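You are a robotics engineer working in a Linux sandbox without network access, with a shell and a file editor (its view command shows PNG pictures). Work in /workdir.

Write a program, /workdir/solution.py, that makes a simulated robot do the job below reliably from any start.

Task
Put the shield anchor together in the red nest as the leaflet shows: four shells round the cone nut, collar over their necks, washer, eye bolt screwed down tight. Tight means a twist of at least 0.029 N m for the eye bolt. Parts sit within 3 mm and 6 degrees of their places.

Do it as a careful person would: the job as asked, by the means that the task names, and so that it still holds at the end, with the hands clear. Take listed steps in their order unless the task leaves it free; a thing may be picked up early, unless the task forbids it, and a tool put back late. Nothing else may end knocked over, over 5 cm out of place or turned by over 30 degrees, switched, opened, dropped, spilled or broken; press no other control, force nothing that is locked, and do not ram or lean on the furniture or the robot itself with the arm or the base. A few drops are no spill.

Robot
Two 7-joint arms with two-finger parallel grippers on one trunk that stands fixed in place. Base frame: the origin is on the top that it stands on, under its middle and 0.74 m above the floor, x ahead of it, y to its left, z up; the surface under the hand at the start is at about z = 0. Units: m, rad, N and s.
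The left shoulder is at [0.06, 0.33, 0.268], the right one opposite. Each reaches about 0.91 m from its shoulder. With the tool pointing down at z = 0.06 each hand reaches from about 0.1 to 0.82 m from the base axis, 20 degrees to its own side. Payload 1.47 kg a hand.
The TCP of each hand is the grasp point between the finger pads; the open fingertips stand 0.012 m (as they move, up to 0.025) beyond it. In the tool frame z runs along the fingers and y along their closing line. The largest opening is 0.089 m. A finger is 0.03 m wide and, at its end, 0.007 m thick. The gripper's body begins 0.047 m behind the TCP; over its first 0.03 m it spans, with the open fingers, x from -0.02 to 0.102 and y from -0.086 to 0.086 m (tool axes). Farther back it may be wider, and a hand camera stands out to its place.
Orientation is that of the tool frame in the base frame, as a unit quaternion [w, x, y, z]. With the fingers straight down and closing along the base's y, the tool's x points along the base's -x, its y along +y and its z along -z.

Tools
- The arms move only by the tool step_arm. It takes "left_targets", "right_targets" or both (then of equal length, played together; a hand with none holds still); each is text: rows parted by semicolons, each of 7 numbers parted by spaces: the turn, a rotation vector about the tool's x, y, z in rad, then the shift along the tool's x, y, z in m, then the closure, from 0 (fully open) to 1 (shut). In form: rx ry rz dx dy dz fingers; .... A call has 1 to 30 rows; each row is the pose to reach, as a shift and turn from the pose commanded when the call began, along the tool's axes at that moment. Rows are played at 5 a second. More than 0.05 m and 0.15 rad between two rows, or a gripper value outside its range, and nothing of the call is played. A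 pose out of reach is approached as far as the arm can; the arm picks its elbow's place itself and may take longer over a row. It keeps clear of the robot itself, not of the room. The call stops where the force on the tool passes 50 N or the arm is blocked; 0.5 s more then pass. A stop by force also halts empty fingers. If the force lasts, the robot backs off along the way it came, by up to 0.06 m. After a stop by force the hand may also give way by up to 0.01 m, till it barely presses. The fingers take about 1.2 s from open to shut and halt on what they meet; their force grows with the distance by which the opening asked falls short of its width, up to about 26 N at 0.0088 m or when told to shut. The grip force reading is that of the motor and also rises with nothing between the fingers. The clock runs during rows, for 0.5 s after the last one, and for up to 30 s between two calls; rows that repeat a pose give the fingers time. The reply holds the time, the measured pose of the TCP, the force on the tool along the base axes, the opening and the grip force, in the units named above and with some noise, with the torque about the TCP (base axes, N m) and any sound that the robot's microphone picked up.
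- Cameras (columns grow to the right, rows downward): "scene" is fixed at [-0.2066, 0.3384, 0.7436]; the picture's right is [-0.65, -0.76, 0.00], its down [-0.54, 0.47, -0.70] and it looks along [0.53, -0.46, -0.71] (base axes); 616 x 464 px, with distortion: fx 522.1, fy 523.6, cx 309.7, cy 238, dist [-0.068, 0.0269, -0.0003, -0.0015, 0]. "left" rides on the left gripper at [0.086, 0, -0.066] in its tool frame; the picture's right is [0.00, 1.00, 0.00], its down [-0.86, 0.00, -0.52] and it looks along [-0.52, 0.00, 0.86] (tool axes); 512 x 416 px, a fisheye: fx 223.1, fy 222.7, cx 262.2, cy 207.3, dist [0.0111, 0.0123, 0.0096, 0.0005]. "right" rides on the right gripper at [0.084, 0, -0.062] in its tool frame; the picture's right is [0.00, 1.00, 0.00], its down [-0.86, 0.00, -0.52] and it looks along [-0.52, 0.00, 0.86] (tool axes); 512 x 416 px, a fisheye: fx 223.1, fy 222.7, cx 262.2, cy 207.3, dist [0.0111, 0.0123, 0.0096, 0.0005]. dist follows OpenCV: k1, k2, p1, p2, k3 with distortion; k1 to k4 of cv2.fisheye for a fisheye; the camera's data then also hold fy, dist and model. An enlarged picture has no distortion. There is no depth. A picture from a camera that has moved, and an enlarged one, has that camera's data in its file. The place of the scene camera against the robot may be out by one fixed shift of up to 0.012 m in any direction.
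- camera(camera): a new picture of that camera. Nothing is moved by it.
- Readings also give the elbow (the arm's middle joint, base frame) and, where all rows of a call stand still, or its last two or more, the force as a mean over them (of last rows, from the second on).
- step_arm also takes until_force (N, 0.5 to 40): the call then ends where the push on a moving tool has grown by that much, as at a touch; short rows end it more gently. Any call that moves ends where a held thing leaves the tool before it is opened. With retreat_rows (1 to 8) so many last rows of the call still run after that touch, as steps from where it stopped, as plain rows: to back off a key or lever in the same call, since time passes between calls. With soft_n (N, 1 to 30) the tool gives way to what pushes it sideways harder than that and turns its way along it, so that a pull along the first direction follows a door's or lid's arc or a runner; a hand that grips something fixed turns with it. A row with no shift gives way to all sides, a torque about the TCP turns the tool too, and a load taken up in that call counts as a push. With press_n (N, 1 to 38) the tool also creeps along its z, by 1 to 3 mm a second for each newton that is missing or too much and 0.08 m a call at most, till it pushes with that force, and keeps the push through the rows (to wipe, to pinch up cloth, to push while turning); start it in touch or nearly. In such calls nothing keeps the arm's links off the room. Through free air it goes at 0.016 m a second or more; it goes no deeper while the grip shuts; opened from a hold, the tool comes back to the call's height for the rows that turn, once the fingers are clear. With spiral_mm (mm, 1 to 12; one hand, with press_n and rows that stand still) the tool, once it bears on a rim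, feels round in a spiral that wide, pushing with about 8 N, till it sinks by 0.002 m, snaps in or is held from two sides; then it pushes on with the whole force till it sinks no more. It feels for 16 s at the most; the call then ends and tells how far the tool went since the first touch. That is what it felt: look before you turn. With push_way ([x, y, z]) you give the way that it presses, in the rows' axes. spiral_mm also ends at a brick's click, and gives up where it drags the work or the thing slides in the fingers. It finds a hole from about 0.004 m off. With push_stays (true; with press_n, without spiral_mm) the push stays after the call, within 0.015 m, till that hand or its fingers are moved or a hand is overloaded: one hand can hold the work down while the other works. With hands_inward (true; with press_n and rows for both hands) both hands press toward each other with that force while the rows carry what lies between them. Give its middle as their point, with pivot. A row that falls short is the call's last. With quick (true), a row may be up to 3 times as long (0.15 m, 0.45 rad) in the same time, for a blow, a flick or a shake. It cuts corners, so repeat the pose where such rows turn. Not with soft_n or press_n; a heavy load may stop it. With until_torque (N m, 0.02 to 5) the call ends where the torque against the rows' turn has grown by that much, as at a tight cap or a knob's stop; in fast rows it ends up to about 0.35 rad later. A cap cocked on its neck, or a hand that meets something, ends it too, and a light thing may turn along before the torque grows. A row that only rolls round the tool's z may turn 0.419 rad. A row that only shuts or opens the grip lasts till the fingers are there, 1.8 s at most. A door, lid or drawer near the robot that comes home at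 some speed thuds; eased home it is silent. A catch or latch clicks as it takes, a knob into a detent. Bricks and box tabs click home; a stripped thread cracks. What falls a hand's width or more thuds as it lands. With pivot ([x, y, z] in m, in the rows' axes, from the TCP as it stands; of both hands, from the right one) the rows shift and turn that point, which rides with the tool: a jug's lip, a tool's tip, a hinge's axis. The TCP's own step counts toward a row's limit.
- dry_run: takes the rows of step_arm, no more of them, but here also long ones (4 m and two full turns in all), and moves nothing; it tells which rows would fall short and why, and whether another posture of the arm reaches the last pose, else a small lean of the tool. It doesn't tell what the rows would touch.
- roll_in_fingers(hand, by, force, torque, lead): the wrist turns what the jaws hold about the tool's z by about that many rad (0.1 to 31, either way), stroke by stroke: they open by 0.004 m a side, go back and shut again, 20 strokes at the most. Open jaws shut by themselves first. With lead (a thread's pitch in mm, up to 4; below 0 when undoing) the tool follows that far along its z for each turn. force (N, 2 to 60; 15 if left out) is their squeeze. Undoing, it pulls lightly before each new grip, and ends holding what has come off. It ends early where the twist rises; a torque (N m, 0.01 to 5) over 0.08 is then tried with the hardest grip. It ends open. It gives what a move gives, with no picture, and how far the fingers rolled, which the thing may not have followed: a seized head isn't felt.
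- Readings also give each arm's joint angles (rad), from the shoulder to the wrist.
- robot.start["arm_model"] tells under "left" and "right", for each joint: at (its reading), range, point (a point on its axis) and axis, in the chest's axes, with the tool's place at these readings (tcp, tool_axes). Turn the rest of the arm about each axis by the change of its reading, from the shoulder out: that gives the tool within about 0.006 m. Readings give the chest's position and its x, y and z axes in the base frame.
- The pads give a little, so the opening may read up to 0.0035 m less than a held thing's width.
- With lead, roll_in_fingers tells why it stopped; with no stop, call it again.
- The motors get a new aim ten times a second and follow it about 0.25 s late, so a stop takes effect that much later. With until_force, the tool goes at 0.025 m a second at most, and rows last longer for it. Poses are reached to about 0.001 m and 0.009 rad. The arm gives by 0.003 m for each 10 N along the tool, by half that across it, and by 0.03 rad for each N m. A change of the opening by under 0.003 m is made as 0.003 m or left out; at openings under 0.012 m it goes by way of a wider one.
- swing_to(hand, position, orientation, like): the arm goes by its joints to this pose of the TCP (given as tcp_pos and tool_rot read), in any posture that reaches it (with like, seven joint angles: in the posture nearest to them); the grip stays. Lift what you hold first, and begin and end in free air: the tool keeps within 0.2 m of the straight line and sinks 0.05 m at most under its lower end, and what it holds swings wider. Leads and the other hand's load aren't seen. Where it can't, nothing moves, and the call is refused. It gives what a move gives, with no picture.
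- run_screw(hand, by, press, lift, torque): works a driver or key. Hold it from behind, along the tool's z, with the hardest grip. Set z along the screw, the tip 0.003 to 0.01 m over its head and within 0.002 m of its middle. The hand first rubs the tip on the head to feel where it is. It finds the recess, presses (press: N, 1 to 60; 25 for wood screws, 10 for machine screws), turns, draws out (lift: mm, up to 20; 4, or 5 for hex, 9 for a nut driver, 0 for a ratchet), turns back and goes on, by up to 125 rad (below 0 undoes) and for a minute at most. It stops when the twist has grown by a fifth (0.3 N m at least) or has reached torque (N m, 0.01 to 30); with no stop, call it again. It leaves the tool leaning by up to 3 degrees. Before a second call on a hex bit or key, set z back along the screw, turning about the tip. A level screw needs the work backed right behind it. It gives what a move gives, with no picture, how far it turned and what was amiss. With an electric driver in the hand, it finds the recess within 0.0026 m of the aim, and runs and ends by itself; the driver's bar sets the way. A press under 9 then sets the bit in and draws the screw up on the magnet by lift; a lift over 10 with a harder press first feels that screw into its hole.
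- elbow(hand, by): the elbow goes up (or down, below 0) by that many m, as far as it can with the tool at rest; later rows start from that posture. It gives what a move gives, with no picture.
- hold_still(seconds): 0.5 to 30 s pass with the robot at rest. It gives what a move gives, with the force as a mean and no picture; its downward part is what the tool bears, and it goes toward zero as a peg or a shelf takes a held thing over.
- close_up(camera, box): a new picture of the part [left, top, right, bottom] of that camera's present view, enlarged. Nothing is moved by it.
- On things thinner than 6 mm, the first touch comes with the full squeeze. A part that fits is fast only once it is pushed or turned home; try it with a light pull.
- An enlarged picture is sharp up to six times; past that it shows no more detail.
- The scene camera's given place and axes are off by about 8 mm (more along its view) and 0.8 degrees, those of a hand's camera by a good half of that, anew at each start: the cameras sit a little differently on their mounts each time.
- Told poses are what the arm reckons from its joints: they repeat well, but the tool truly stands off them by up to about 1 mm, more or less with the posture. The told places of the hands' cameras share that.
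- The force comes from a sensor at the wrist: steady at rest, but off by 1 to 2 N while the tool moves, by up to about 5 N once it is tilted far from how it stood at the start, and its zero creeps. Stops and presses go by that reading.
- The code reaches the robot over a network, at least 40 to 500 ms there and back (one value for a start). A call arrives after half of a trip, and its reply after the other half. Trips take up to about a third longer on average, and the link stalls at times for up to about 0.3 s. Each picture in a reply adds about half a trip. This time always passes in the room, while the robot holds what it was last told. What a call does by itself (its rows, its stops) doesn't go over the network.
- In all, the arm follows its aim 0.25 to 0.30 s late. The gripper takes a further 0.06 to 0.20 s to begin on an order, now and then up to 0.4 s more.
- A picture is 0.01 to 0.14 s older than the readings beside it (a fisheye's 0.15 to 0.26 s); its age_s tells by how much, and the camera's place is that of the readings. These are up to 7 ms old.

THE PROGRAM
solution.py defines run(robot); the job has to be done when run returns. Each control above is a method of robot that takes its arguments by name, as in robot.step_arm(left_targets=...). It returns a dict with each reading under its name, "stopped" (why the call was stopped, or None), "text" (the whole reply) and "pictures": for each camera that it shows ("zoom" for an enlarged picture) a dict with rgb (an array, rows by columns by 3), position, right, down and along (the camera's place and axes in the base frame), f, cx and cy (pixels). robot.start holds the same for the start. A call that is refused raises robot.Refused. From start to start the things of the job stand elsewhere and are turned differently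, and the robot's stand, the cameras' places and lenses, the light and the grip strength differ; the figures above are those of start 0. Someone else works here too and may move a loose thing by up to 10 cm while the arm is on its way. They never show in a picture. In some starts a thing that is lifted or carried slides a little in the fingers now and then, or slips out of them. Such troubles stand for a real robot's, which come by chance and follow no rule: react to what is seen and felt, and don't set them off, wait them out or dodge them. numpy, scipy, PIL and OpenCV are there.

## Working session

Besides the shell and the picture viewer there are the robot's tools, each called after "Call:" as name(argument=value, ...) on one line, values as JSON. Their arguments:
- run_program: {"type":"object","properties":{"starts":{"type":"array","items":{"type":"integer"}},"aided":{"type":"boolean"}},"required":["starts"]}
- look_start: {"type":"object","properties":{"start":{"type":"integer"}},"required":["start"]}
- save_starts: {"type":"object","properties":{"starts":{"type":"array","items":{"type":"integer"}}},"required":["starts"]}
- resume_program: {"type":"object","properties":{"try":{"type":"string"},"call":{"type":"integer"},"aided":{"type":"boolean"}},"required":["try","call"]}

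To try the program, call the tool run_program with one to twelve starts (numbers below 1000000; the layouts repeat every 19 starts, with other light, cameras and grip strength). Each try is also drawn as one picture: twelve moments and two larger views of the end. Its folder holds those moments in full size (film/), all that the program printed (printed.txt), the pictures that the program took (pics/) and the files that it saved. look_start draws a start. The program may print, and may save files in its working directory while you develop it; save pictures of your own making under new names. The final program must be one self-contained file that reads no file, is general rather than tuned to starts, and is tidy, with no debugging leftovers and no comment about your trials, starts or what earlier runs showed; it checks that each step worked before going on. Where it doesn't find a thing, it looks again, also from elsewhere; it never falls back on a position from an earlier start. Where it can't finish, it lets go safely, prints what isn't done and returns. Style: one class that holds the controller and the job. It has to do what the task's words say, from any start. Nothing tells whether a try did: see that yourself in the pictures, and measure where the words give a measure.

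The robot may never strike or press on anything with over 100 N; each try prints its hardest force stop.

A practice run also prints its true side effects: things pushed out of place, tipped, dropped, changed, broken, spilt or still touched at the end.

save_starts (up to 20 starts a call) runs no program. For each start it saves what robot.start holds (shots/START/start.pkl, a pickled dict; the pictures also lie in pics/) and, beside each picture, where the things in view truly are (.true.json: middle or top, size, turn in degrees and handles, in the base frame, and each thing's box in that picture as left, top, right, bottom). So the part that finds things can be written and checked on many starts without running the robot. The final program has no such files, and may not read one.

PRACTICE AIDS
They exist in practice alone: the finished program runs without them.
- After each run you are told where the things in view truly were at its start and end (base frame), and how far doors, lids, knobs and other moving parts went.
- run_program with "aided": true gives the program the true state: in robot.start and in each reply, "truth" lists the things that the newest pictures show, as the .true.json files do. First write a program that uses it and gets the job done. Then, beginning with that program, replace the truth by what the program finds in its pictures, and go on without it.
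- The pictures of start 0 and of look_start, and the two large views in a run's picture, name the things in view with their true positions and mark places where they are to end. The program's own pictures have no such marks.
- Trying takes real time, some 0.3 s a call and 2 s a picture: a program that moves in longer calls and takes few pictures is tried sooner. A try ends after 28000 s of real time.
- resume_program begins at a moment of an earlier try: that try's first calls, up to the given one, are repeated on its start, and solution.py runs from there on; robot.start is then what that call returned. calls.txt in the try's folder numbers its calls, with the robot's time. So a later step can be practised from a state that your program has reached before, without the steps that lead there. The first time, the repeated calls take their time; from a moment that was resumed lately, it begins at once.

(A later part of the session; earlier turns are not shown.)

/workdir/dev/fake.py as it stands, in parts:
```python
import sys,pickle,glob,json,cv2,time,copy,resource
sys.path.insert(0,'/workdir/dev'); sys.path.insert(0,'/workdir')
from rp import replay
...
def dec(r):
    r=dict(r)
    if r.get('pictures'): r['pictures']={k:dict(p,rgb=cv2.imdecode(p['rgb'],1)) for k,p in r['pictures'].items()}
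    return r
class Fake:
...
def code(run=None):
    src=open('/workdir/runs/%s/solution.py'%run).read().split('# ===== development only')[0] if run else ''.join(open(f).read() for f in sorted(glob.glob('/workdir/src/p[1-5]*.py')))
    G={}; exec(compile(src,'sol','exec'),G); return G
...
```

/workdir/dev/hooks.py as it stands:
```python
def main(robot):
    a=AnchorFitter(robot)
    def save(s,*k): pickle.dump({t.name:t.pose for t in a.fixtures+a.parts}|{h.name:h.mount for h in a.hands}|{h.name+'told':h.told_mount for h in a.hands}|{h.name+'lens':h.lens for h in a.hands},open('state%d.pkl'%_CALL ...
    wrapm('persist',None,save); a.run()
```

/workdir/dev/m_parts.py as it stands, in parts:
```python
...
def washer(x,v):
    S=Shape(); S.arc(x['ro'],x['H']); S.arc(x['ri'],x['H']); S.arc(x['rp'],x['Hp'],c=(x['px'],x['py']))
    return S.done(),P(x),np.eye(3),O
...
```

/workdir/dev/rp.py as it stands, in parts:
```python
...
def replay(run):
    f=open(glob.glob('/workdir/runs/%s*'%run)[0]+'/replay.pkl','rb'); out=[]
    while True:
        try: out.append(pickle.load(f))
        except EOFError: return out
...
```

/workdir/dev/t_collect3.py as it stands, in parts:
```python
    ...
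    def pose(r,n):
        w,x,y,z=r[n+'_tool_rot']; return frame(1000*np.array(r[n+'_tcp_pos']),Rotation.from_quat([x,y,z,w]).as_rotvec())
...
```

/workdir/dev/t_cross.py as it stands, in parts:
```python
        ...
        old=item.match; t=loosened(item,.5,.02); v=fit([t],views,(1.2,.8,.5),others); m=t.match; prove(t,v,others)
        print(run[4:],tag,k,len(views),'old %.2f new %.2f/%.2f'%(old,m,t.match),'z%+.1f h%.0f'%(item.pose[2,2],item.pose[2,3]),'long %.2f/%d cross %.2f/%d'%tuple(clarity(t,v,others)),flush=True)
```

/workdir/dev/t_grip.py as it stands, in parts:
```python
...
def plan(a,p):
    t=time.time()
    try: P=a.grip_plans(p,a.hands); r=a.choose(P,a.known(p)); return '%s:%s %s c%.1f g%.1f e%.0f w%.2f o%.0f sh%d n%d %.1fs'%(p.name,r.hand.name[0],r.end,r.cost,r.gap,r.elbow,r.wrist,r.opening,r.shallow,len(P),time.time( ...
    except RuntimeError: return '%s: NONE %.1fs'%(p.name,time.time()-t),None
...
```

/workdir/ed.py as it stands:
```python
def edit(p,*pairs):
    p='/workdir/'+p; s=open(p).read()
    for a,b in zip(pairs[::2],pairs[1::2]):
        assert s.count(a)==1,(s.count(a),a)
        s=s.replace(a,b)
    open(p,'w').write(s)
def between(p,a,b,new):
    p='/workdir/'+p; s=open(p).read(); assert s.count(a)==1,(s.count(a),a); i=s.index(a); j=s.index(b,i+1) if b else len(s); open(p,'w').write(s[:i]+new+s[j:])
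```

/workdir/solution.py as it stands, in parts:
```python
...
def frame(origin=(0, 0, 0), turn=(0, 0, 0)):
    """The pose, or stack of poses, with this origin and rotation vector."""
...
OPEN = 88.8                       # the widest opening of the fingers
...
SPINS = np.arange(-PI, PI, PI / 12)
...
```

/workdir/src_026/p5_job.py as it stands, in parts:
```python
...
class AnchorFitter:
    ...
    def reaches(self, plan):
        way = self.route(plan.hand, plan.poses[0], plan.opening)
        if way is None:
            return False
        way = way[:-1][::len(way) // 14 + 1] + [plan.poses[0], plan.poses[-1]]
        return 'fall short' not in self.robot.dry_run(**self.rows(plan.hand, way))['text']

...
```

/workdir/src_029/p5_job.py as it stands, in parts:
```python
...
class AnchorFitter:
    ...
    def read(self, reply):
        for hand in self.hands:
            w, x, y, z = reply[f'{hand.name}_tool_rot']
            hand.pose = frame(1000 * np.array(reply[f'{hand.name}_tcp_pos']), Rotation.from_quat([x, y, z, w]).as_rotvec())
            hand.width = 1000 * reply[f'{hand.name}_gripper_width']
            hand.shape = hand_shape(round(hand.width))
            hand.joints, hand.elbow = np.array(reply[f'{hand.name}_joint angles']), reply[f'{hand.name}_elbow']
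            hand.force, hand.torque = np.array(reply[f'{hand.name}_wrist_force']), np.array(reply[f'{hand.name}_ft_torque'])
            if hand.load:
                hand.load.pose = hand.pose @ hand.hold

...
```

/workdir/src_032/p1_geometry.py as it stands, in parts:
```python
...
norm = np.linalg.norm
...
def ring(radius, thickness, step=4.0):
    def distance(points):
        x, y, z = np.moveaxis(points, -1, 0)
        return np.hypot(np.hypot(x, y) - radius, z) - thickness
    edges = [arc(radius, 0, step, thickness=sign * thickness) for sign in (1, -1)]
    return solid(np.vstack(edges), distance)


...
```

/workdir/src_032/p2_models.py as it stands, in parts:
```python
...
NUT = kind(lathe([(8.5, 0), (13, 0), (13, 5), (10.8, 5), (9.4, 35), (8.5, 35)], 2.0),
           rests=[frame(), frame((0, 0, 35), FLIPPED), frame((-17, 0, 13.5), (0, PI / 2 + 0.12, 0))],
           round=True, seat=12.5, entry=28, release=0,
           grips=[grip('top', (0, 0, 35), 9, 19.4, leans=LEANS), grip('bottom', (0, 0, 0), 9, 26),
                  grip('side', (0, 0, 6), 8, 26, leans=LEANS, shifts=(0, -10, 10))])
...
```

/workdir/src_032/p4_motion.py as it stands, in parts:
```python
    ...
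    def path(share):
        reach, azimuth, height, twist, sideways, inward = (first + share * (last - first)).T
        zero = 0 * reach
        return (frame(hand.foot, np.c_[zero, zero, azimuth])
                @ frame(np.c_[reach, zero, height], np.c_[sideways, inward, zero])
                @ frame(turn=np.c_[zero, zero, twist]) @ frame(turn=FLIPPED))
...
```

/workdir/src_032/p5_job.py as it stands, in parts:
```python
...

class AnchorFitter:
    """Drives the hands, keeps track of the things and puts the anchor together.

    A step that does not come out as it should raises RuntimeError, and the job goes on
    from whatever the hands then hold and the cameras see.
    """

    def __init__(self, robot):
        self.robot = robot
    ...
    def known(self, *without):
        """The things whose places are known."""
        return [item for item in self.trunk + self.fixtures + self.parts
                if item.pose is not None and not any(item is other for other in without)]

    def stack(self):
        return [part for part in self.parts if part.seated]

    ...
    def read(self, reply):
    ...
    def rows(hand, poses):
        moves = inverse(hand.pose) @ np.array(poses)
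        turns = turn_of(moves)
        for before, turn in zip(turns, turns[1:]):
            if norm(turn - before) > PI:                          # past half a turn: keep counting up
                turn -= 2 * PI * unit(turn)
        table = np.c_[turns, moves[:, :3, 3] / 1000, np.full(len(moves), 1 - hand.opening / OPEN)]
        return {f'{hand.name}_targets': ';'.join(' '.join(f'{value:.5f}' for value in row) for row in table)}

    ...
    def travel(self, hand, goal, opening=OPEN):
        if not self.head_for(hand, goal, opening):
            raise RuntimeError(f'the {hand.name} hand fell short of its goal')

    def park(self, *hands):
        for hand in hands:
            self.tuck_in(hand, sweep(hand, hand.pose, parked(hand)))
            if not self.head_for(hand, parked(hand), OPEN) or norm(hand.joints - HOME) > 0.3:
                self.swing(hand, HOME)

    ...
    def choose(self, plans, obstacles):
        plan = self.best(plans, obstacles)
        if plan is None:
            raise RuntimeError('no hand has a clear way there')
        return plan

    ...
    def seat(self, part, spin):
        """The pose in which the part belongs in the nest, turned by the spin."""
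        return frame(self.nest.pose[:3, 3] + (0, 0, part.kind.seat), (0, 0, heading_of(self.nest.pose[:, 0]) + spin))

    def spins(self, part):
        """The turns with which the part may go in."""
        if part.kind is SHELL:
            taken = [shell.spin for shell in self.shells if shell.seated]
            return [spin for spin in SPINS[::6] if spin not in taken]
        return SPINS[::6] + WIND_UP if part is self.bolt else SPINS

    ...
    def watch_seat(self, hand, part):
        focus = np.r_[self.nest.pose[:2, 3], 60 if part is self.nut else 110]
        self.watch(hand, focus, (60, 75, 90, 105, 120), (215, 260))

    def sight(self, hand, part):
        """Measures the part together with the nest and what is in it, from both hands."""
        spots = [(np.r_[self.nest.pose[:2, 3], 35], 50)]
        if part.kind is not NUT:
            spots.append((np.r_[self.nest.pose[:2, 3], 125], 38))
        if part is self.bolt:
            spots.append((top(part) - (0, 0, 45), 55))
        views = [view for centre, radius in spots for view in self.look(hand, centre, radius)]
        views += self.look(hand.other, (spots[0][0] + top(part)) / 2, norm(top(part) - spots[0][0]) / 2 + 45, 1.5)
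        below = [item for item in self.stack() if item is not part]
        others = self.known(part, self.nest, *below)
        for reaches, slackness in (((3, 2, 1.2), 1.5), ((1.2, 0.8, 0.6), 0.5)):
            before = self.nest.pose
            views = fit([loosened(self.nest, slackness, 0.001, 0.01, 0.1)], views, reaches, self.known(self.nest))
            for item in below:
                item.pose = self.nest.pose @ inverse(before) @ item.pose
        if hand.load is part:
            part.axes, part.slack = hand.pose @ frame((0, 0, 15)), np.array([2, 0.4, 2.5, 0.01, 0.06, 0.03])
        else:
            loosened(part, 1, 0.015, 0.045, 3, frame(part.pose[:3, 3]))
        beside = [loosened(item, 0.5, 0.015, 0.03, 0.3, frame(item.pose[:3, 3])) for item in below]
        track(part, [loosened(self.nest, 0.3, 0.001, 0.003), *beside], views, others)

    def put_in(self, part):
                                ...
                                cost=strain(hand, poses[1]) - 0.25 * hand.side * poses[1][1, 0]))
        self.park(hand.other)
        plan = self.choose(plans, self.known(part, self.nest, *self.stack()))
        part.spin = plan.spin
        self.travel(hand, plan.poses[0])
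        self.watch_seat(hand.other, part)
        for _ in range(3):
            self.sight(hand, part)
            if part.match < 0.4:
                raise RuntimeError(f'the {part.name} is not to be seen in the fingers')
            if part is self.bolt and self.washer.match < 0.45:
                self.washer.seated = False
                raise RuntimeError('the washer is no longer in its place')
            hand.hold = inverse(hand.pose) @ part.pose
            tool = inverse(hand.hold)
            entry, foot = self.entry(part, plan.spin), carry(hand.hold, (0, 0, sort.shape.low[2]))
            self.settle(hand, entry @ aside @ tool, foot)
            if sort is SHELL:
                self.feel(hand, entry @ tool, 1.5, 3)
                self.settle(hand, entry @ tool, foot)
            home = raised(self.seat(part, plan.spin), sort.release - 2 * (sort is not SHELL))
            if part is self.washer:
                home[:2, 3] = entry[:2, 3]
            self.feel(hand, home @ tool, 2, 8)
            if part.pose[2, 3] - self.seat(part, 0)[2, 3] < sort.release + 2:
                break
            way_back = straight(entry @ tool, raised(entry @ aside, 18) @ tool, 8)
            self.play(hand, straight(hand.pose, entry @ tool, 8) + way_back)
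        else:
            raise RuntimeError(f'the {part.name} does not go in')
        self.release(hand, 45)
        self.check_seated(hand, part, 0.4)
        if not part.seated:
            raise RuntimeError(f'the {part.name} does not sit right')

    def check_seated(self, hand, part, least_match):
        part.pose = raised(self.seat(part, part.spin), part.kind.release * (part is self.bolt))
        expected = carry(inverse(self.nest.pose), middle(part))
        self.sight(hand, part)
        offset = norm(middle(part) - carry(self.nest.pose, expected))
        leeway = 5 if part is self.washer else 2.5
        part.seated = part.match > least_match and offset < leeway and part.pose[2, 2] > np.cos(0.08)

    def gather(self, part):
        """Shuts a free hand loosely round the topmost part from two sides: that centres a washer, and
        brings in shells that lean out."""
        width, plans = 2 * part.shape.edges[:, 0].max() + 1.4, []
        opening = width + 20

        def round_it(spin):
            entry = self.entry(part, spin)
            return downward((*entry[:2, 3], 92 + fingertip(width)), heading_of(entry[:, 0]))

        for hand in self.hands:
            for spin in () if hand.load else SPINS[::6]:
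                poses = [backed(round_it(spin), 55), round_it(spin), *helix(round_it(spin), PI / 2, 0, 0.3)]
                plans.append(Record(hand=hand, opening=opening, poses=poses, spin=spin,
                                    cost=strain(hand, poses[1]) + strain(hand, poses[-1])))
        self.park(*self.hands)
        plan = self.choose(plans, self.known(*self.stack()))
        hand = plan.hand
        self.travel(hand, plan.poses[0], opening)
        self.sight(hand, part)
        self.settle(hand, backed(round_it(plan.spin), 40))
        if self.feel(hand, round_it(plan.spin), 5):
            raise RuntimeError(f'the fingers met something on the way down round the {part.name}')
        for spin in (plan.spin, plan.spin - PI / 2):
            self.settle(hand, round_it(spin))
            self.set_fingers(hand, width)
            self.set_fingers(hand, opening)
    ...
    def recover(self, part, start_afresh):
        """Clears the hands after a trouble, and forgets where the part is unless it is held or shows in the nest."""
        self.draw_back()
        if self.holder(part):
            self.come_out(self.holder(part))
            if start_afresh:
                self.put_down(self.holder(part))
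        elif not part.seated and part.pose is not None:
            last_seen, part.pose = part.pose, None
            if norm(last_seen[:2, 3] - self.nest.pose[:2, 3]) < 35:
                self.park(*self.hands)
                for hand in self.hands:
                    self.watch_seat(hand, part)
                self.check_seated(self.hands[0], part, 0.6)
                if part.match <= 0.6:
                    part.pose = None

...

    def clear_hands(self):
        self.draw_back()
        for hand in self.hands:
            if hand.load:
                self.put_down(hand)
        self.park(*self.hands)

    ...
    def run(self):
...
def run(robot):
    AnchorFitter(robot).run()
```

```bash
cd /workdir && cat > /tmp/e.py <<'E'
import sys; sys.path.insert(0,'/workdir')
from ed import *
p='src/p5_job.py'
edit(p,"(((3, 2, 1.2), 1.5), ((1.2, 0.8, 0.6), 0.5))","(((6, 4.5, 3, 2, 1.2), 1.5), ((1.2, 0.8, 0.6), 0.5))")
edit(p,"""            if part.match < 0.4:
                raise RuntimeError(f'the {part.name} is not to be seen in the fingers')""","""            if part.match < 0.55:
                raise RuntimeError(f'the {part.name} does not lie right in the fingers')""")
edit(p,"[2, 3] < sort.release + 2:","[2, 3] < sort.release + (5 if sort is NUT else 2):")
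edit(p,"leeway = 5 if part is self.washer else 2.5","leeway = 5 if part is self.nut or part is self.washer else 2.5")
edit(p,"""        \"\"\"Shuts a free hand loosely round the topmost part from two sides: that centres a washer, and
        brings in shells that lean out.\"\"\"""","""        \"\"\"Shuts a free hand loosely round the topmost part from two sides: that brings in shells that
        lean out, rights a cocked collar and centres a washer.\"\"\"""")
edit(p,"""        plan = self.choose(plans, self.known(*self.stack()))
        hand = plan.hand
        self.travel(hand, plan.poses[0], opening)""","""        plan = self.choose(plans, self.known(part, *self.stack()))
        hand = plan.hand
        self.travel(hand, plan.poses[0], opening)""")
between(p,"        elif not part.seated and part.pose is not None:","    def clear_hands(self):",'''        elif not part.seated and self.nest.pose is not None:
            last_seen, part.pose = part.pose, None
            if last_seen is None or norm(last_seen[:2, 3] - self.nest.pose[:2, 3]) < 35:
                self.look_in_nest(part)

    def look_in_nest(self, part):
        """Looks whether a part that was lost sight of is in its place, after a nudge if it is a ring."""
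        if part is self.collar or part is self.washer:
            part.pose = self.seat(part, part.spin)
            self.gather(part)
        self.park(*self.hands)
        for hand in self.hands:
            self.watch_seat(hand, part)
        self.check_seated(self.hands[0], part, 0.6)
        if part.match <= 0.6:
            part.pose = None

    def persist(self, step, part):
        self.failed, troubles = [], []
        while len(troubles) < 11 and all(troubles.count(trouble) < 5 for trouble in troubles):
            self.chosen = []
            try:
                if troubles:
                    self.recover(part, len(troubles) % 3 == 0)
                return step(part)
            except (RuntimeError, self.robot.Refused) as trouble:
                print(f'Trying again, since {trouble}.')
                troubles.append(str(trouble))
                self.failed += self.chosen
        raise RuntimeError(f'the {part.name} gives trouble again and again')

''')
E
python /tmp/e.py && diff src_032/p5_job.py src/p5_job.py; cat ed.py
cat > /tmp/reg.py <<'E'
import sys; sys.path.insert(0,'/workdir/dev')
from fake import *
G=code(); R=replay(sys.argv[1]); f=Fake(R); a=G['AnchorFitter'](f)
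fit0=G['fit']; Record=G['Record']
def fit(things,views,reaches,others=()):
    if reaches[0]==6:
        old=Record(**vars(things[0])); v0=fit0([old],views,(3,2,1.2),others)
        v=fit0(things,views,reaches,others)
        print(f.k,'old %.2f new %.2f'%(old.match,things[0].match),'d %.2f'%np.linalg.norm(old.pose[:3,3]-things[0].pose[:3,3]),'dv %.2f'%max(np.linalg.norm(x.camera[:3,3]-y.camera[:3,3]) for x,y in zip(v0,v)),flush=True)
        return fit0(things,views,(1.2,),others) if 0 else v
    return fit0(things,views,reaches,others)
G['fit']=fit
try: a.run()
except Done: print('diverged/ended at',f.k,len(R))
E
(timeout 150 python /tmp/reg.py 032_start119 > /tmp/r1.txt 2>&1 &) ; timeout 150 python /tmp/reg.py 032_start131 > /tmp/r2.txt 2>&1; sleep 2; paste /tmp/r1.txt /tmp/r2.txt
```

```text
570c570
<         for reaches, slackness in (((3, 2, 1.2), 1.5), ((1.2, 0.8, 0.6), 0.5)):
---
>         for reaches, slackness in (((6, 4.5, 3, 2, 1.2), 1.5), ((1.2, 0.8, 0.6), 0.5)):
598,599c598,599
<             if part.match < 0.4:
<                 raise RuntimeError(f'the {part.name} is not to be seen in the fingers')
---
>             if part.match < 0.55:
>                 raise RuntimeError(f'the {part.name} does not lie right in the fingers')
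614c614
<             if part.pose[2, 3] - self.seat(part, 0)[2, 3] < sort.release + 2:
---
>             if part.pose[2, 3] - self.seat(part, 0)[2, 3] < sort.release + (5 if sort is NUT else 2):
630c630
<         leeway = 5 if part is self.washer else 2.5
---
>         leeway = 5 if part is self.nut or part is self.washer else 2.5
634,635c634,635
<         """Shuts a free hand loosely round the topmost part from two sides: that centres a washer, and
<         brings in shells that lean out."""
---
>         """Shuts a free hand loosely round the topmost part from two sides: that brings in shells that
>         lean out, rights a cocked collar and centres a washer."""
649c649
<         plan = self.choose(plans, self.known(*self.stack()))
---
>         plan = self.choose(plans, self.known(part, *self.stack()))
823c823
<         elif not part.seated and part.pose is not None:
---
>         elif not part.seated and self.nest.pose is not None:
825,831c825,838
<             if norm(last_seen[:2, 3] - self.nest.pose[:2, 3]) < 35:
<                 self.park(*self.hands)
<                 for hand in self.hands:
<                     self.watch_seat(hand, part)
<                 self.check_seated(self.hands[0], part, 0.6)
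<                 if part.match <= 0.6:
<                     part.pose = None
---
>             if last_seen is None or norm(last_seen[:2, 3] - self.nest.pose[:2, 3]) < 35:
>                 self.look_in_nest(part)
> 
>     def look_in_nest(self, part):
>         """Looks whether a part that was lost sight of is in its place, after a nudge if it is a ring."""
>         if part is self.collar or part is self.washer:
>             part.pose = self.seat(part, part.spin)
>             self.gather(part)
>         self.park(*self.hands)
>         for hand in self.hands:
>             self.watch_seat(hand, part)
>         self.check_seated(self.hands[0], part, 0.6)
>         if part.match <= 0.6:
>             part.pose = None
834,835c841,842
<         self.failed = []
<         for attempt in range(11):
---
>         self.failed, troubles = [], []
>         while len(troubles) < 11 and all(troubles.count(trouble) < 5 for trouble in troubles):
838,839c845,846
<                 if attempt:
<                     self.recover(part, attempt % 3 == 0)
---
>                 if troubles:
>                     self.recover(part, len(troubles) % 3 == 0)
842a850
>                 troubles.append(str(trouble))
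def edit(p,*pairs):
    p='/workdir/'+p; s=open(p).read()
    for a,b in zip(pairs[::2],pairs[1::2]):
        assert s.count(a)==1,(s.count(a),a)
        s=s.replace(a,b)
    open(p,'w').write(s)
def between(p,a,b,new):
    p='/workdir/'+p; s=open(p).read(); assert s.count(a)==1,(s.count(a),a); i=s.index(a); j=s.index(b,i+1) if b else len(s); open(p,'w').write(s[:i]+new+s[j:])
28 old 0.72 new 0.72 d 0.01 dv 0.04	28 old 0.86 new 0.86 d 0.00 dv 0.02
28 old 0.44 new 0.43 d 0.55 dv 0.61	28 old 0.66 new 0.66 d 0.02 dv 0.06
28 old 0.49 new 0.49 d 0.02 dv 0.06	28 old 0.41 new 0.40 d 0.03 dv 0.05
28 old 0.53 new 0.53 d 0.06 dv 0.07	28 old 0.42 new 0.42 d 0.04 dv 0.06
28 old 0.76 new 0.76 d 0.03 dv 0.03	28 old 0.66 new 0.66 d 0.03 dv 0.05
28 old 0.48 new 0.47 d 0.09 dv 0.10	62 old 0.78 new 0.78 d 0.00 dv 0.03
28 old 0.51 new 0.51 d 0.15 dv 0.22	70 old 0.79 new 0.79 d 0.00 dv 0.03
28 old 0.77 new 0.77 d 0.00 dv 0.03	101 old 0.72 new 0.72 d 0.00 dv 0.05
91 old 0.79 new 0.81 d 0.00 dv 0.05	114 old 0.65 new 0.65 d 0.00 dv 0.03
99 old 0.79 new 0.79 d 0.01 dv 0.01	143 old 0.73 new 0.73 d 0.00 dv 0.04
126 old 0.80 new 0.79 d 0.00 dv 0.04	156 old 0.73 new 0.74 d 0.01 dv 0.01
139 old 0.80 new 0.79 d 0.00 dv 0.01	186 old 0.78 new 0.77 d 0.00 dv 0.05
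168 old 0.73 new 0.73 d 0.01 dv 0.03	199 old 0.79 new 0.79 d 0.00 dv 0.01
181 old 0.78 new 0.78 d 0.00 dv 0.01	228 old 0.77 new 0.76 d 0.01 dv 0.01
212 old 0.75 new 0.76 d 0.01 dv 0.04	241 old 0.83 new 0.84 d 0.00 dv 0.04
225 old 0.79 new 0.79 d 0.00 dv 0.04	250 old 0.84 new 0.84 d 0.00 dv 0.06
255 old 0.70 new 0.69 d 0.01 dv 0.01	268 old 0.76 new 0.77 d 0.01 dv 0.07
268 old 0.80 new 0.80 d 0.01 dv 0.01	296 old 0.77 new 0.77 d 0.00 dv 0.03
278 old 0.79 new 0.79 d 0.00 dv 0.01	305 old 0.76 new 0.75 d 0.00 dv 0.01
296 old 0.71 new 0.72 d 0.01 dv 0.01	332 old 0.77 new 0.76 d 0.00 dv 0.01
325 old 0.77 new 0.77 d 0.02 dv 0.03	339 old 0.70 new 0.69 d 0.01 dv 0.07
334 old 0.73 new 0.73 d 0.00 dv 0.01	347 old 0.83 new 0.83 d 0.00 dv 0.01
361 old 0.76 new 0.77 d 0.00 dv 0.02	365 old 0.79 new 0.79 d 0.00 dv 0.01
diverged/ended at 366 594	421 old 0.76 new 0.75 d 0.00 dv 0.01
	432 old 0.73 new 0.74 d 0.00 dv 0.10
	441 old 0.80 new 0.80 d 0.00 dv 0.01
	446 old 0.82 new 0.83 d 0.00 dv 0.05
	482 old 0.92 new 0.92 d 0.00 dv 0.01
	514 old 0.83 new 0.83 d 0.00 dv 0.01
	562 old 0.78 new 0.79 d 0.00 dv 0.02
	The shield anchor is together and its eye bolt is tight.
```

```bash
cd /workdir && for k in "cone nut" shell collar washer "eye bolt"; do echo "$k seated:"; cat runs/03[2]_*/log.txt runs/029_*/log.txt runs/027_*/log.txt runs/026_*/log.txt 2>/dev/null | grep "sight $k" | grep -v slid | sed 's/.*hd[-0-9]* m\([0-9.]*\)\/[0-9]* nest.*/\1/' | sort -n | head -16 | tr '\n' ' '; echo; done; grep -h "sight" runs/032_*/log.txt runs/029_*/log.txt | grep -v slid | grep "hd[-0-9]* m0\.[3-5][0-9]/0 nest" | cut -c1-120 | head -30
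```

```text
cone nut seated:
0.38 0.59 0.72 0.78 0.80 0.80 0.80 0.82 0.82 0.83 0.84 0.85 0.85 0.86 0.87 0.87 
shell seated:
0.47 0.53 0.64 0.67 0.67 0.68 0.69 0.70 0.70 0.70 0.72 0.72 0.74 0.74 0.75 0.75 
collar seated:
0.32 0.34 0.39 0.40 0.70 0.75 0.76 0.76 0.77 0.77 0.77 0.78 0.78 0.79 0.79 0.79 
washer seated:
0.52 0.71 0.72 0.72 0.72 0.73 0.74 0.74 0.75 0.75 0.76 0.78 0.78 0.78 0.79 0.79 
eye bolt seated:
0.21 0.59 0.61 0.63 0.65 0.65 0.65 0.66 0.66 0.66 0.67 0.67 0.68 0.68 0.68 0.68 
  762 #482   sight collar [265.1  44.3  99.4] tilt(0.3 0.8 +1) hd120 m0.40/0 nest [265.8  45.2  -0.1] tilt(0.2 0.1 +1) h
  783 #492   sight collar [265.7  43.8  99.1] tilt(0.4 0.2 +1) hd119 m0.39/0 nest [266.7  43.9  -0.3] tilt(0.2 0.0 +1) h
  718 #449   sight washer [219.5  96.  110.7] tilt(-1.0 -1.2 +1) hd-109 m0.52/0 nest [215.3  95.1  -1. ] tilt(0.1 -0.1 +
  512 #266   sight cone nut [164.5  -3.5  10.3] tilt(0.2 -0.2 +1) hd-59 m0.59/0 nest [166.2  -7.4   0.9] tilt(-0.1 -0.1 
```

```bash
cd /workdir && cat > /tmp/e.py <<'E'
import sys; sys.path.insert(0,'/workdir')
from ed import *
p='src/p5_job.py'
edit(p,"self.check_seated(hand, part, 0.4)","self.check_seated(hand, part, 0.5)")
edit(p,"""after a nudge if it is a ring.\"\"\"
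""","""after a nudge if it is a ring.\"\"\"
        if part.spin not in self.spins(part):
            part.spin = self.spins(part)[0]
""")
E
python /tmp/e.py && ./build.sh final && python dev/lint.py solution.py; cat > /tmp/t2.py <<'E'
import sys; sys.path.insert(0,'/workdir/dev')
from fake import *
G={}; exec(compile(open('/workdir/solution.py').read(),'sol','exec'),G); globals().update({k:v for k,v in G.items() if not k.startswith('__')})
# smoke test of the new recovery code with a robot that goes where it is told and shows a recorded picture
R=replay('032_start126'); f=Fake(R[:16]); a=AnchorFitter(f)
try: a.run()
except Done: pass
zoom=dec(R[482][2]); state=dict(R[483][2])
class Ideal:
    class Refused(Exception): pass
    def step_arm(s,**kw):
        for h in a.hands:
            if h.name+'_targets' in kw:
                r=np.array(kw[h.name+'_targets'].split(';')[-1].split(),float); T=h.pose@frame(r[3:6]*1000,r[:3])
                state[h.name+'_tcp_pos']=T[:3,3]/1000; state[h.name+'_tool_rot']=np.roll(Rotation.from_matrix(T[:3,:3]).as_quat(),1); state[h.name+'_gripper_width']=(1-r[6])*OPEN/1000
        state['stopped']=None; return state
    def swing_to(s,hand,position,orientation,like):
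        state[hand+'_tcp_pos']=position; state[hand+'_tool_rot']=orientation; state[hand+'_joint angles']=like; return state
    def elbow(s,**k): return state
    def dry_run(s,**k): return {'text':'ok'}
    def close_up(s,**k): return zoom
a.robot=Ideal(); a.read(state); a.nest.pose=frame((265.8,45.2,0))
for p,s in zip(a.parts[:5],(0,*SPINS[::6])): p.spin=s; p.pose=a.seat(p,s); p.seated=True
for part,pose in ((a.collar,a.seat(a.collar,0)),(a.collar,None)):
    part.pose=pose; a.recover(part,False); print(part.name,part.seated,part.pose is None,part.spin,part.match)
a.shells[3].seated=False; a.shells[3].pose=None; a.shells[3].spin=0; a.recover(a.shells[3],False); print(a.shells[3].spin,a.shells[3].seated)
def bad(part): raise RuntimeError('x')
a.nut.seated=True
try: a.persist(bad,a.nut)
except RuntimeError as e: print(e)
E
timeout 200 python /tmp/t2.py
```

```text
1813 solution.py
unused local step block
unused local step ring
unused local points lambda
unused local image nearest_edge
unused local across nearest_edge
unused local along nearest_edge
unused local others align
unused local let_down search_aloft
unused local without known
unused local views survey
unused local centre close_ups
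unused local radius close_ups
unused local poses grip_plans
unused local cost grip_plans
unused local poses drag_out
unused local cost drag_out
unused local taken spins
unused globals {'run'}
unused methods {'run', '__init__'}
long lines 0 max 120
Traceback (most recent call last):
  File "/tmp/t2.py", line 25, in <module>
    part.pose=pose; a.recover(part,False); print(part.name,part.seated,part.pose is None,part.spin,part.match)
                    ~~~~~~~~~^^^^^^^^^^^^
  File "sol", line 1749, in recover
  File "sol", line 1757, in look_in_nest
  File "sol", line 1575, in gather
  File "sol", line 1489, in sight
  File "sol", line 1172, in look
KeyError: 'zoom'
```

```bash
cd /workdir && sed -i 's/zoom=dec(R\[482\]\[2\]); state=dict(R\[483\]\[2\])/zoom=dec(R[480][2]); state=dict(R[482][2])/' /tmp/t2.py && timeout 200 python /tmp/t2.py
```

```text
collar False True -3.141592653589793 0.35840445578245106
collar False True -3.141592653589793 0.3514495227784906
1.5707963267948992 True
Trying again, since x.
Trying again, since x.
Trying again, since x.
Trying again, since x.
Trying again, since x.
the cone nut gives trouble again and again
```

```bash
cd /workdir && cp -r src src_033 && cp solution.py solution_033.py && grep -n "open(\|pickle\|/workdir\|import " solution.py
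```

```text
7:import re
8:from functools import lru_cache
9:from itertools import accumulate
10:from types import SimpleNamespace as Record
12:import cv2
13:import numpy as np
14:from scipy.spatial.transform import Rotation
```

Call:
run_program(starts=[140,141,142,143,144,145,146,147,148,149,150,151])

```text
start 140: the program ran to its end; ended at 1133 s after 573 calls; force stops 0; side effects: none; picture: runs/033_start140/film.png
truly, at the start (base frame, m): cone nut middle [0.243, -0.196, 0.018], turned -142.0 degrees; shield shell middle [0.322, 0.309, 0.06], turned -156.0 degrees; shield shell middle [0.348, 0.251, 0.06], turned -156.0 degrees; shield shell middle [0.384, 0.337, 0.06], turned -156.0 degrees; shield shell middle [0.41, 0.279, 0.06], turned -156.0 degrees; shield collar middle [0.153, 0.185, 0.006], turned -103.0 degrees; thick washer middle [0.255, -0.054, 0.025], turned -103.0 degrees; eye bolt middle [0.173, 0.026, 0.018], turned 32.0 degrees; shield anchor leaflet middle [0.541, -0.119, 0.133], turned -79.0 degrees; shell holder middle [0.366, 0.294, 0.019], turned -66.0 degrees; eye bolt holder middle [0.298, -0.028, 0.029], turned -103.0 degrees
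truly, at the end (base frame, m): cone nut middle [0.315, 0.095, 0.03], turned 44.0 degrees; shield shell middle [0.324, 0.096, 0.063], turned 5.0 degrees; shield shell middle [0.313, 0.086, 0.063], turned -101.0 degrees; shield shell middle [0.305, 0.096, 0.063], turned 175.0 degrees; shield shell middle [0.315, 0.105, 0.063], turned 90.0 degrees; shield collar middle [0.315, 0.095, 0.105], turned -30.0 degrees; thick washer middle [0.315, 0.095, 0.112], turned 67.0 degrees; eye bolt middle [0.315, 0.095, 0.107], turned 81.0 degrees; shell holder middle [0.365, 0.294, 0.019], turned -66.0 degrees; folded red t-shirt middle [0.259, -0.692, 0.029], turned -89.0 degrees; folded red t-shirt middle [0.266, -0.689, 0.009], turned -91.0 degrees; shield anchor leaflet middle [0.541, -0.119, 0.133], turned -79.0 degrees
The shield anchor is together and its eye bolt is tight.

start 141: the program ran to its end; ended at 2078 s after 1081 calls; force stops 0; side effects: none; picture: runs/033_start141/film.png
truly, at the start (base frame, m): cone nut middle [0.198, 0.144, 0.018], turned 37.0 degrees; shield shell middle [0.35, 0.264, 0.06], turned -145.0 degrees; shield shell middle [0.386, 0.212, 0.06], turned -145.0 degrees; shield shell middle [0.406, 0.303, 0.06], turned -145.0 degrees; shield shell middle [0.442, 0.25, 0.06], turned -145.0 degrees; shield collar middle [0.261, 0.078, 0.006], turned -137.0 degrees; thick washer middle [0.232, -0.169, 0.025], turned -65.0 degrees; eye bolt middle [0.378, 0.061, 0.018], turned -35.0 degrees; shield anchor leaflet middle [0.602, 0.042, 0.133], turned -89.0 degrees; shell holder middle [0.396, 0.257, 0.019], turned -55.0 degrees; eye bolt holder middle [0.251, -0.123, 0.029], turned -65.0 degrees
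truly, at the end (base frame, m): cone nut middle [0.36, -0.045, 0.015], turned -163.0 degrees; shield shell middle [0.337, -0.009, 0.016], turned 56.0 degrees; shield shell middle [0.331, -0.029, 0.026], turned -118.0 degrees; shield shell middle [0.32, -0.026, 0.014], turned -131.0 degrees; shield shell middle [0.327, -0.016, 0.008], turned 87.0 degrees; shield collar middle [0.293, 0.008, 0.023], turned 179.0 degrees; eye bolt middle [0.29, 0.01, 0.025], turned 142.0 degrees; shell holder middle [0.395, 0.257, 0.019], turned -55.0 degrees; folded red t-shirt middle [0.259, -0.692, 0.029], turned -89.0 degrees; eye bolt holder middle [0.251, -0.123, 0.029], turned -65.0 degrees; folded red t-shirt middle [0.266, -0.689, 0.009], turned -91.0 degrees
Trying again, since the cone nut slipped out of the right hand.
Trying again, since the cone nut slipped out of the right hand.
Trying again, since the washer is no longer in its place.
Trying again, since the washer is not where it was.
Trying again, since the washer is not where it was.
Trying again, since the washer is not where it was.
Trying again, since the washer is not where it was.
Trying again, since the washer is not where it was.
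Stopped, since the washer gives trouble again and again. Not done: put in the washer, put in the eye bolt, screw the eye bolt down tight

start 142: the program ran to its end; ended at 1257 s after 632 calls; force stops 0; side effects: none; picture: runs/033_start142/film.png
truly, at the start (base frame, m): cone nut middle [0.43, 0.047, 0.018], turned 81.0 degrees; shield shell middle [0.3, 0.249, 0.06], turned 165.0 degrees; shield shell middle [0.284, 0.187, 0.06], turned 165.0 degrees; shield shell middle [0.366, 0.232, 0.06], turned 165.0 degrees; shield shell middle [0.349, 0.17, 0.06], turned 165.0 degrees; shield collar middle [0.368, -0.1, 0.006], turned 69.0 degrees; thick washer middle [0.151, -0.138, 0.025], turned -103.0 degrees; eye bolt middle [0.091, -0.151, 0.018], turned -21.0 degrees; shield anchor leaflet middle [0.588, -0.001, 0.133], turned -93.0 degrees; shell holder middle [0.325, 0.21, 0.019], turned -105.0 degrees; eye bolt holder middle [0.193, -0.113, 0.029], turned -103.0 degrees
truly, at the end (base frame, m): cone nut middle [0.315, -0.005, 0.03], turned -112.0 degrees; shield shell middle [0.324, -0.005, 0.063], turned 1.0 degrees; shield shell middle [0.315, -0.015, 0.063], turned -89.0 degrees; shield shell middle [0.306, -0.005, 0.063], turned 179.0 degrees; shield shell middle [0.315, 0.004, 0.063], turned 89.0 degrees; shield collar middle [0.316, -0.006, 0.105], turned 161.0 degrees; thick washer middle [0.316, -0.006, 0.112], turned 52.0 degrees; eye bolt middle [0.315, -0.005, 0.107], turned -91.0 degrees; shell holder middle [0.325, 0.21, 0.019], turned -105.0 degrees; eye bolt holder middle [0.193, -0.113, 0.029], turned -103.0 degrees
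Trying again, since the shell 3 slipped out of the left hand.
The shield anchor is together and its eye bolt is tight.

start 143: the program ran to its end; ended at 1043 s after 628 calls; force stops 0; side effects: none; picture: runs/033_start143/film.png
truly, at the start (base frame, m): cone nut middle [0.443, -0.194, 0.018], turned -83.0 degrees; shield shell middle [0.212, 0.191, 0.06], turned 162.0 degrees; shield shell middle [0.192, 0.13, 0.06], turned 162.0 degrees; shield shell middle [0.277, 0.17, 0.06], turned 162.0 degrees; shield shell middle [0.257, 0.109, 0.06], turned 162.0 degrees; shield collar middle [0.393, 0.006, 0.006], turned 164.0 degrees; thick washer middle [0.199, -0.157, 0.025], turned -80.0 degrees; eye bolt middle [0.114, -0.065, 0.018], turned -8.0 degrees; shield anchor leaflet middle [0.581, -0.128, 0.133], turned -91.0 degrees; shell holder middle [0.234, 0.15, 0.019], turned -108.0 degrees; eye bolt holder middle [0.229, -0.117, 0.029], turned -80.0 degrees
truly, at the end (base frame, m): shield shell middle [0.306, -0.005, 0.063], turned 179.0 degrees; shield shell middle [0.315, -0.015, 0.063], turned -92.0 degrees; shield shell middle [0.325, -0.005, 0.063], turned 0.0 degrees; shield shell middle [0.315, 0.004, 0.063], turned 89.0 degrees; shield collar middle [0.315, -0.005, 0.105], turned 68.0 degrees; thick washer middle [0.315, -0.005, 0.112], turned 70.0 degrees; eye bolt middle [0.315, -0.005, 0.107], turned 89.0 degrees; shell holder middle [0.234, 0.15, 0.019], turned -108.0 degrees; eye bolt holder middle [0.229, -0.117, 0.029], turned -80.0 degrees
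Trying again, since the collar is not where it was.
The shield anchor is together and its eye bolt is tight.

start 144: the program ran to its end; ended at 1022 s after 556 calls; force stops 0; side effects: none; picture: runs/033_start144/film.png
truly, at the start (base frame, m): cone nut middle [0.302, -0.295, 0.018], turned -146.0 degrees; shield shell middle [0.304, 0.282, 0.06], turned 160.0 degrees; shield shell middle [0.282, 0.222, 0.06], turned 160.0 degrees; shield shell middle [0.368, 0.258, 0.06], turned 160.0 degrees; shield shell middle [0.346, 0.198, 0.06], turned 160.0 degrees; shield collar middle [0.216, 0.03, 0.006], turned -116.0 degrees; thick washer middle [0.172, -0.161, 0.025], turned -60.0 degrees; eye bolt middle [0.39, 0.108, 0.018], turned 146.0 degrees; shell holder middle [0.324, 0.24, 0.019], turned -110.0 degrees; eye bolt holder middle [0.186, -0.114, 0.029], turned -60.0 degrees; shield anchor leaflet middle [0.606, -0.054, 0.133], turned -90.0 degrees
truly, at the end (base frame, m): cone nut middle [0.315, -0.005, 0.03], turned -71.0 degrees; shield shell middle [0.306, -0.006, 0.063], turned -176.0 degrees; shield shell middle [0.325, -0.005, 0.063], turned -1.0 degrees; shield shell middle [0.316, 0.004, 0.063], turned 88.0 degrees; shield shell middle [0.316, -0.015, 0.063], turned -88.0 degrees; shield collar middle [0.316, -0.005, 0.105], turned -83.0 degrees; thick washer middle [0.316, -0.005, 0.112], turned 69.0 degrees; eye bolt middle [0.315, -0.005, 0.107], turned -96.0 degrees; shell holder middle [0.324, 0.24, 0.019], turned -110.0 degrees; eye bolt holder middle [0.186, -0.114, 0.029], turned -60.0 degrees
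The shield anchor is together and its eye bolt is tight.

start 145: the program ran to its end; ended at 1151 s after 597 calls; force stops 0; side effects: none; picture: runs/033_start145/film.png
truly, at the start (base frame, m): cone nut middle [0.348, 0.066, 0.018], turned -33.0 degrees; shield shell middle [0.174, 0.182, 0.06], turned -151.0 degrees; shield shell middle [0.204, 0.125, 0.06], turned -151.0 degrees; shield shell middle [0.233, 0.214, 0.06], turned -151.0 degrees; shield shell middle [0.264, 0.158, 0.06], turned -151.0 degrees; shield collar middle [0.072, -0.069, 0.006], turned 122.0 degrees; thick washer middle [0.304, -0.206, 0.025], turned -90.0 degrees; eye bolt middle [0.237, -0.026, 0.018], turned 58.0 degrees; shield anchor leaflet middle [0.533, -0.008, 0.133], turned -90.0 degrees; eye bolt holder middle [0.341, -0.172, 0.029], turned -90.0 degrees; shell holder middle [0.219, 0.17, 0.019], turned -61.0 degrees
truly, at the end (base frame, m): cone nut middle [0.265, 0.045, 0.03], turned -59.0 degrees; shield shell middle [0.256, 0.045, 0.063], turned -177.0 degrees; shield shell middle [0.265, 0.055, 0.063], turned 90.0 degrees; shield shell middle [0.274, 0.045, 0.063], turned -3.0 degrees; shield shell middle [0.265, 0.036, 0.063], turned -90.0 degrees; shield collar middle [0.265, 0.045, 0.105], turned 151.0 degrees; thick washer middle [0.265, 0.045, 0.112], turned -168.0 degrees; eye bolt middle [0.265, 0.045, 0.107], turned -95.0 degrees; eye bolt holder middle [0.341, -0.172, 0.029], turned -90.0 degrees; shell holder middle [0.219, 0.168, 0.019], turned -61.0 degrees; folded red t-shirt middle [0.209, -0.742, 0.029], turned -89.0 degrees
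Trying again, since the left hand fell short of its goal.
The right arm keeps its posture: it found no way there; nothing moved
The shield anchor is together and its eye bolt is tight.

start 146: the program ran to its end; ended at 1342 s after 615 calls; force stops 0; side effects: none; picture: runs/033_start146/film.png
truly, at the start (base frame, m): cone nut middle [0.342, 0.027, 0.018], turned 34.0 degrees; shield shell middle [0.142, 0.173, 0.06], turned -172.0 degrees; shield shell middle [0.151, 0.109, 0.06], turned -172.0 degrees; shield shell middle [0.21, 0.182, 0.06], turned -172.0 degrees; shield shell middle [0.219, 0.119, 0.06], turned -172.0 degrees; shield collar middle [0.194, 0.01, 0.01], turned 8.0 degrees; thick washer middle [0.197, -0.303, 0.025], turned -100.0 degrees; eye bolt middle [0.346, -0.329, 0.017], turned 25.0 degrees; shield anchor leaflet middle [0.514, -0.155, 0.133], turned -90.0 degrees; eye bolt holder middle [0.238, -0.275, 0.029], turned -100.0 degrees; shell holder middle [0.18, 0.146, 0.019], turned -82.0 degrees
truly, at the end (base frame, m): cone nut middle [0.215, -0.055, 0.03], turned -161.0 degrees; shield shell middle [0.225, -0.056, 0.063], turned -4.0 degrees; shield shell middle [0.215, -0.065, 0.063], turned -89.0 degrees; shield shell middle [0.206, -0.056, 0.063], turned -176.0 degrees; shield shell middle [0.215, -0.046, 0.063], turned 92.0 degrees; shield collar middle [0.215, -0.055, 0.105], turned -26.0 degrees; thick washer middle [0.215, -0.055, 0.112], turned -26.0 degrees; eye bolt middle [0.215, -0.055, 0.107], turned -93.0 degrees; eye bolt holder middle [0.238, -0.275, 0.029], turned -100.0 degrees; shield anchor leaflet middle [0.514, -0.155, 0.133], turned -90.0 degrees; shell holder middle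 [0.18, 0.144, 0.019], turned -81.0 degrees
Trying again, since the cone nut is not where it was.
The shield anchor is together and its eye bolt is tight.

start 147: the program ran to its end; ended at 1374 s after 686 calls; force stops 0; side effects: none; picture: runs/033_start147/film.png
truly, at the start (base frame, m): cone nut middle [0.389, 0.004, 0.018], turned 145.0 degrees; shield shell middle [0.275, 0.293, 0.06], turned 171.0 degrees; shield shell middle [0.265, 0.23, 0.06], turned 171.0 degrees; shield shell middle [0.342, 0.283, 0.06], turned 171.0 degrees; shield shell middle [0.333, 0.219, 0.06], turned 171.0 degrees; shield collar middle [0.325, 0.019, 0.006], turned 68.0 degrees; thick washer middle [0.27, -0.143, 0.025], turned -108.0 degrees; eye bolt middle [0.164, 0.122, 0.018], turned -21.0 degrees; shield anchor leaflet middle [0.537, -0.015, 0.133], turned -88.0 degrees; eye bolt holder middle [0.315, -0.122, 0.029], turned -108.0 degrees; shell holder middle [0.304, 0.256, 0.019], turned -99.0 degrees
truly, at the end (base frame, m): cone nut middle [0.265, 0.095, 0.03], turned -30.0 degrees; shield shell middle [0.274, 0.095, 0.063], turned 2.0 degrees; shield shell middle [0.265, 0.086, 0.063], turned -88.0 degrees; shield shell middle [0.255, 0.095, 0.063], turned -179.0 degrees; shield shell middle [0.265, 0.105, 0.063], turned 88.0 degrees; shield collar middle [0.265, 0.095, 0.105], turned -143.0 degrees; thick washer middle [0.265, 0.095, 0.112], turned 61.0 degrees; eye bolt middle [0.265, 0.095, 0.107], turned 86.0 degrees; shell holder middle [0.304, 0.256, 0.019], turned -99.0 degrees; eye bolt holder middle [0.315, -0.122, 0.029], turned -108.0 degrees; folded red t-shirt middle [0.209, -0.692, 0.029], turned -89.0 degrees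; folded red t-shirt middle [0.216, -0.689, 0.009], turned -91.0 degrees
Trying again, since the shell 3 slipped out of the left hand.
Trying again, since the shell 3 slipped out of the left hand.
The shield anchor is together and its eye bolt is tight.

start 148: the program ran to its end; ended at 1241 s after 619 calls; force stops 0; side effects: none; picture: runs/033_start148/film.png
truly, at the start (base frame, m): cone nut middle [0.33, 0.136, 0.011], turned -16.0 degrees; shield shell middle [0.187, 0.232, 0.06], turned -173.0 degrees; shield shell middle [0.194, 0.169, 0.06], turned -173.0 degrees; shield shell middle [0.254, 0.24, 0.06], turned -173.0 degrees; shield shell middle [0.262, 0.177, 0.06], turned -173.0 degrees; shield collar middle [0.345, -0.145, 0.006], turned 72.0 degrees; thick washer middle [0.178, -0.156, 0.025], turned -108.0 degrees; eye bolt middle [0.156, -0.056, 0.017], turned 31.0 degrees; shield anchor leaflet middle [0.575, -0.152, 0.133], turned -88.0 degrees; shell holder middle [0.224, 0.204, 0.019], turned -83.0 degrees; eye bolt holder middle [0.223, -0.134, 0.029], turned -108.0 degrees
truly, at the end (base frame, m): cone nut middle [0.315, -0.005, 0.03], turned 84.0 degrees; shield shell middle [0.324, -0.004, 0.063], turned 3.0 degrees; shield shell middle [0.305, -0.005, 0.063], turned -180.0 degrees; shield shell middle [0.315, -0.014, 0.063], turned -88.0 degrees; shield shell middle [0.315, 0.005, 0.063], turned 90.0 degrees; shield collar middle [0.315, -0.004, 0.105], turned -143.0 degrees; thick washer middle [0.314, -0.004, 0.112], turned 85.0 degrees; eye bolt middle [0.315, -0.005, 0.107], turned 91.0 degrees; shell holder middle [0.225, 0.202, 0.019], turned -82.0 degrees; eye bolt holder middle [0.223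, -0.134, 0.029], turned -108.0 degrees; shield anchor leaflet middle [0.575, -0.152, 0.133], turned -88.0 degrees
The shield anchor is together and its eye bolt is tight.

start 149: the program ran to its end; ended at 2293 s after 1028 calls; force stops 0; side effects: none; picture: runs/033_start149/film.png
truly, at the start (base frame, m): cone nut middle [0.34, -0.053, 0.018], turned 89.0 degrees; shield shell middle [0.284, 0.294, 0.06], turned 175.0 degrees; shield shell middle [0.278, 0.23, 0.06], turned 175.0 degrees; shield shell middle [0.352, 0.287, 0.06], turned 175.0 degrees; shield shell middle [0.346, 0.223, 0.06], turned 175.0 degrees; shield collar middle [0.126, 0.176, 0.006], turned 63.0 degrees; thick washer middle [0.267, -0.194, 0.025], turned -107.0 degrees; eye bolt middle [0.212, -0.084, 0.018], turned -87.0 degrees; shield anchor leaflet middle [0.511, -0.022, 0.133], turned -92.0 degrees; eye bolt holder middle [0.311, -0.171, 0.029], turned -107.0 degrees; shell holder middle [0.315, 0.259, 0.019], turned -95.0 degrees
truly, at the end (base frame, m): shield shell middle [0.215, 0.086, 0.063], turned -89.0 degrees; shield shell middle [0.205, 0.096, 0.063], turned 177.0 degrees; shield shell middle [0.367, 0.262, 0.017], turned -96.0 degrees; shield shell middle [0.224, 0.096, 0.063], turned 0.0 degrees; shield collar middle [0.126, 0.176, 0.006], turned 63.0 degrees; thick washer middle [0.267, -0.194, 0.025], turned -107.0 degrees; eye bolt middle [0.212, -0.084, 0.018], turned -87.0 degrees; shell holder middle [0.315, 0.258, 0.019], turned -95.0 degrees; eye bolt holder middle [0.311, -0.171, 0.029], turned -107.0 degrees; folded red t-shirt middle [0.159, -0.692, 0.029], turned -89.0 degrees; folded red t-shirt middle [0.166, -0.689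, 0.009], turned -91.0 degrees
Trying again, since the shell 3 slipped out of the left hand.
Trying again, since the fingers did not shut on the shell 3.
Trying again, since the shell 4 is not where it was.
Trying again, since the shell 4 is not to be seen.
Trying again, since the shell 4 is not to be seen.
Trying again, since the shell 4 is not to be seen.
Trying again, since the shell 4 is not to be seen.
Trying again, since the shell 4 is not to be seen.
Stopped, since the shell 4 gives trouble again and again. Not done: put in the shell 4, put in the collar, put in the washer, put in the eye bolt, screw the eye bolt down tight

start 150: the program ran to its end; ended at 1357 s after 739 calls; force stops 0; side effects: none; picture: runs/033_start150/film.png
truly, at the start (base frame, m): cone nut middle [0.161, 0.097, 0.018], turned 160.0 degrees; shield shell middle [0.294, 0.364, 0.06], turned -166.0 degrees; shield shell middle [0.31, 0.302, 0.06], turned -166.0 degrees; shield shell middle [0.36, 0.38, 0.06], turned -166.0 degrees; shield shell middle [0.376, 0.318, 0.06], turned -166.0 degrees; shield collar middle [0.083, 0.016, 0.006], turned 13.0 degrees; thick washer middle [0.245, -0.053, 0.025], turned -81.0 degrees; eye bolt middle [0.351, -0.104, 0.018], turned 101.0 degrees; shield anchor leaflet middle [0.553, -0.009, 0.133], turned -87.0 degrees; eye bolt holder middle [0.275, -0.014, 0.029], turned -81.0 degrees; shell holder middle [0.335, 0.341, 0.019], turned -76.0 degrees
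truly, at the end (base frame, m): cone nut middle [0.265, 0.145, 0.03], turned 147.0 degrees; shield shell middle [0.275, 0.145, 0.063], turned 1.0 degrees; shield shell middle [0.266, 0.136, 0.063], turned -83.0 degrees; shield shell middle [0.256, 0.145, 0.063], turned -180.0 degrees; shield shell middle [0.266, 0.155, 0.063], turned 84.0 degrees; shield collar middle [0.265, 0.145, 0.105], turned 77.0 degrees; thick washer middle [0.265, 0.145, 0.112], turned 72.0 degrees; eye bolt middle [0.265, 0.145, 0.107], turned -95.0 degrees; shell holder middle [0.334, 0.341, 0.019], turned -76.0 degrees; folded red t-shirt middle [0.209, -0.642, 0.029], turned -89.0 degrees; folded red t-shirt middle [0.216, -0.639, 0.009], turned -91.0 degrees
Trying again, since the cone nut is not where it was.
Trying again, since no hand has a clear way there.
Trying again, since the shell 3 slipped out of the left hand.
The shield anchor is together and its eye bolt is tight.

start 151: the program ran to its end; ended at 997 s after 603 calls; force stops 0; side effects: none; picture: runs/033_start151/film.png
truly, at the start (base frame, m): cone nut middle [0.177, -0.307, 0.018], turned 158.0 degrees; shield shell middle [0.253, 0.237, 0.06], turned 157.0 degrees; shield shell middle [0.227, 0.178, 0.06], turned 157.0 degrees; shield shell middle [0.315, 0.21, 0.06], turned 157.0 degrees; shield shell middle [0.29, 0.152, 0.06], turned 157.0 degrees; shield collar middle [0.243, -0.19, 0.006], turned -140.0 degrees; thick washer middle [0.089, -0.204, 0.025], turned -71.0 degrees; eye bolt middle [-0.03, -0.148, 0.018], turned -108.0 degrees; shield anchor leaflet middle [0.44, -0.114, 0.133], turned -88.0 degrees; shell holder middle [0.271, 0.194, 0.019], turned -113.0 degrees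; eye bolt holder middle [0.112, -0.16, 0.029], turned -71.0 degrees
truly, at the end (base frame, m): cone nut middle [0.165, -0.005, 0.03], turned -135.0 degrees; shield shell middle [0.156, -0.006, 0.063], turned -178.0 degrees; shield shell middle [0.165, -0.015, 0.063], turned -89.0 degrees; shield shell middle [0.166, 0.004, 0.063], turned 86.0 degrees; shield shell middle [0.174, -0.006, 0.063], turned -3.0 degrees; shield collar middle [0.165, -0.006, 0.105], turned -47.0 degrees; thick washer middle [0.165, -0.006, 0.112], turned 9.0 degrees; eye bolt middle [0.165, -0.005, 0.107], turned -100.0 degrees; shell holder middle [0.271, 0.195, 0.019], turned -113.0 degrees; shield anchor leaflet middle [0.44, -0.114, 0.133], turned -88.0 degrees; eye bolt holder middle [0.112, -0.16, 0.029], turned -71.0 degrees
Trying again, since no hand has a clear way there.
The shield anchor is together and its eye bolt is tight.
```

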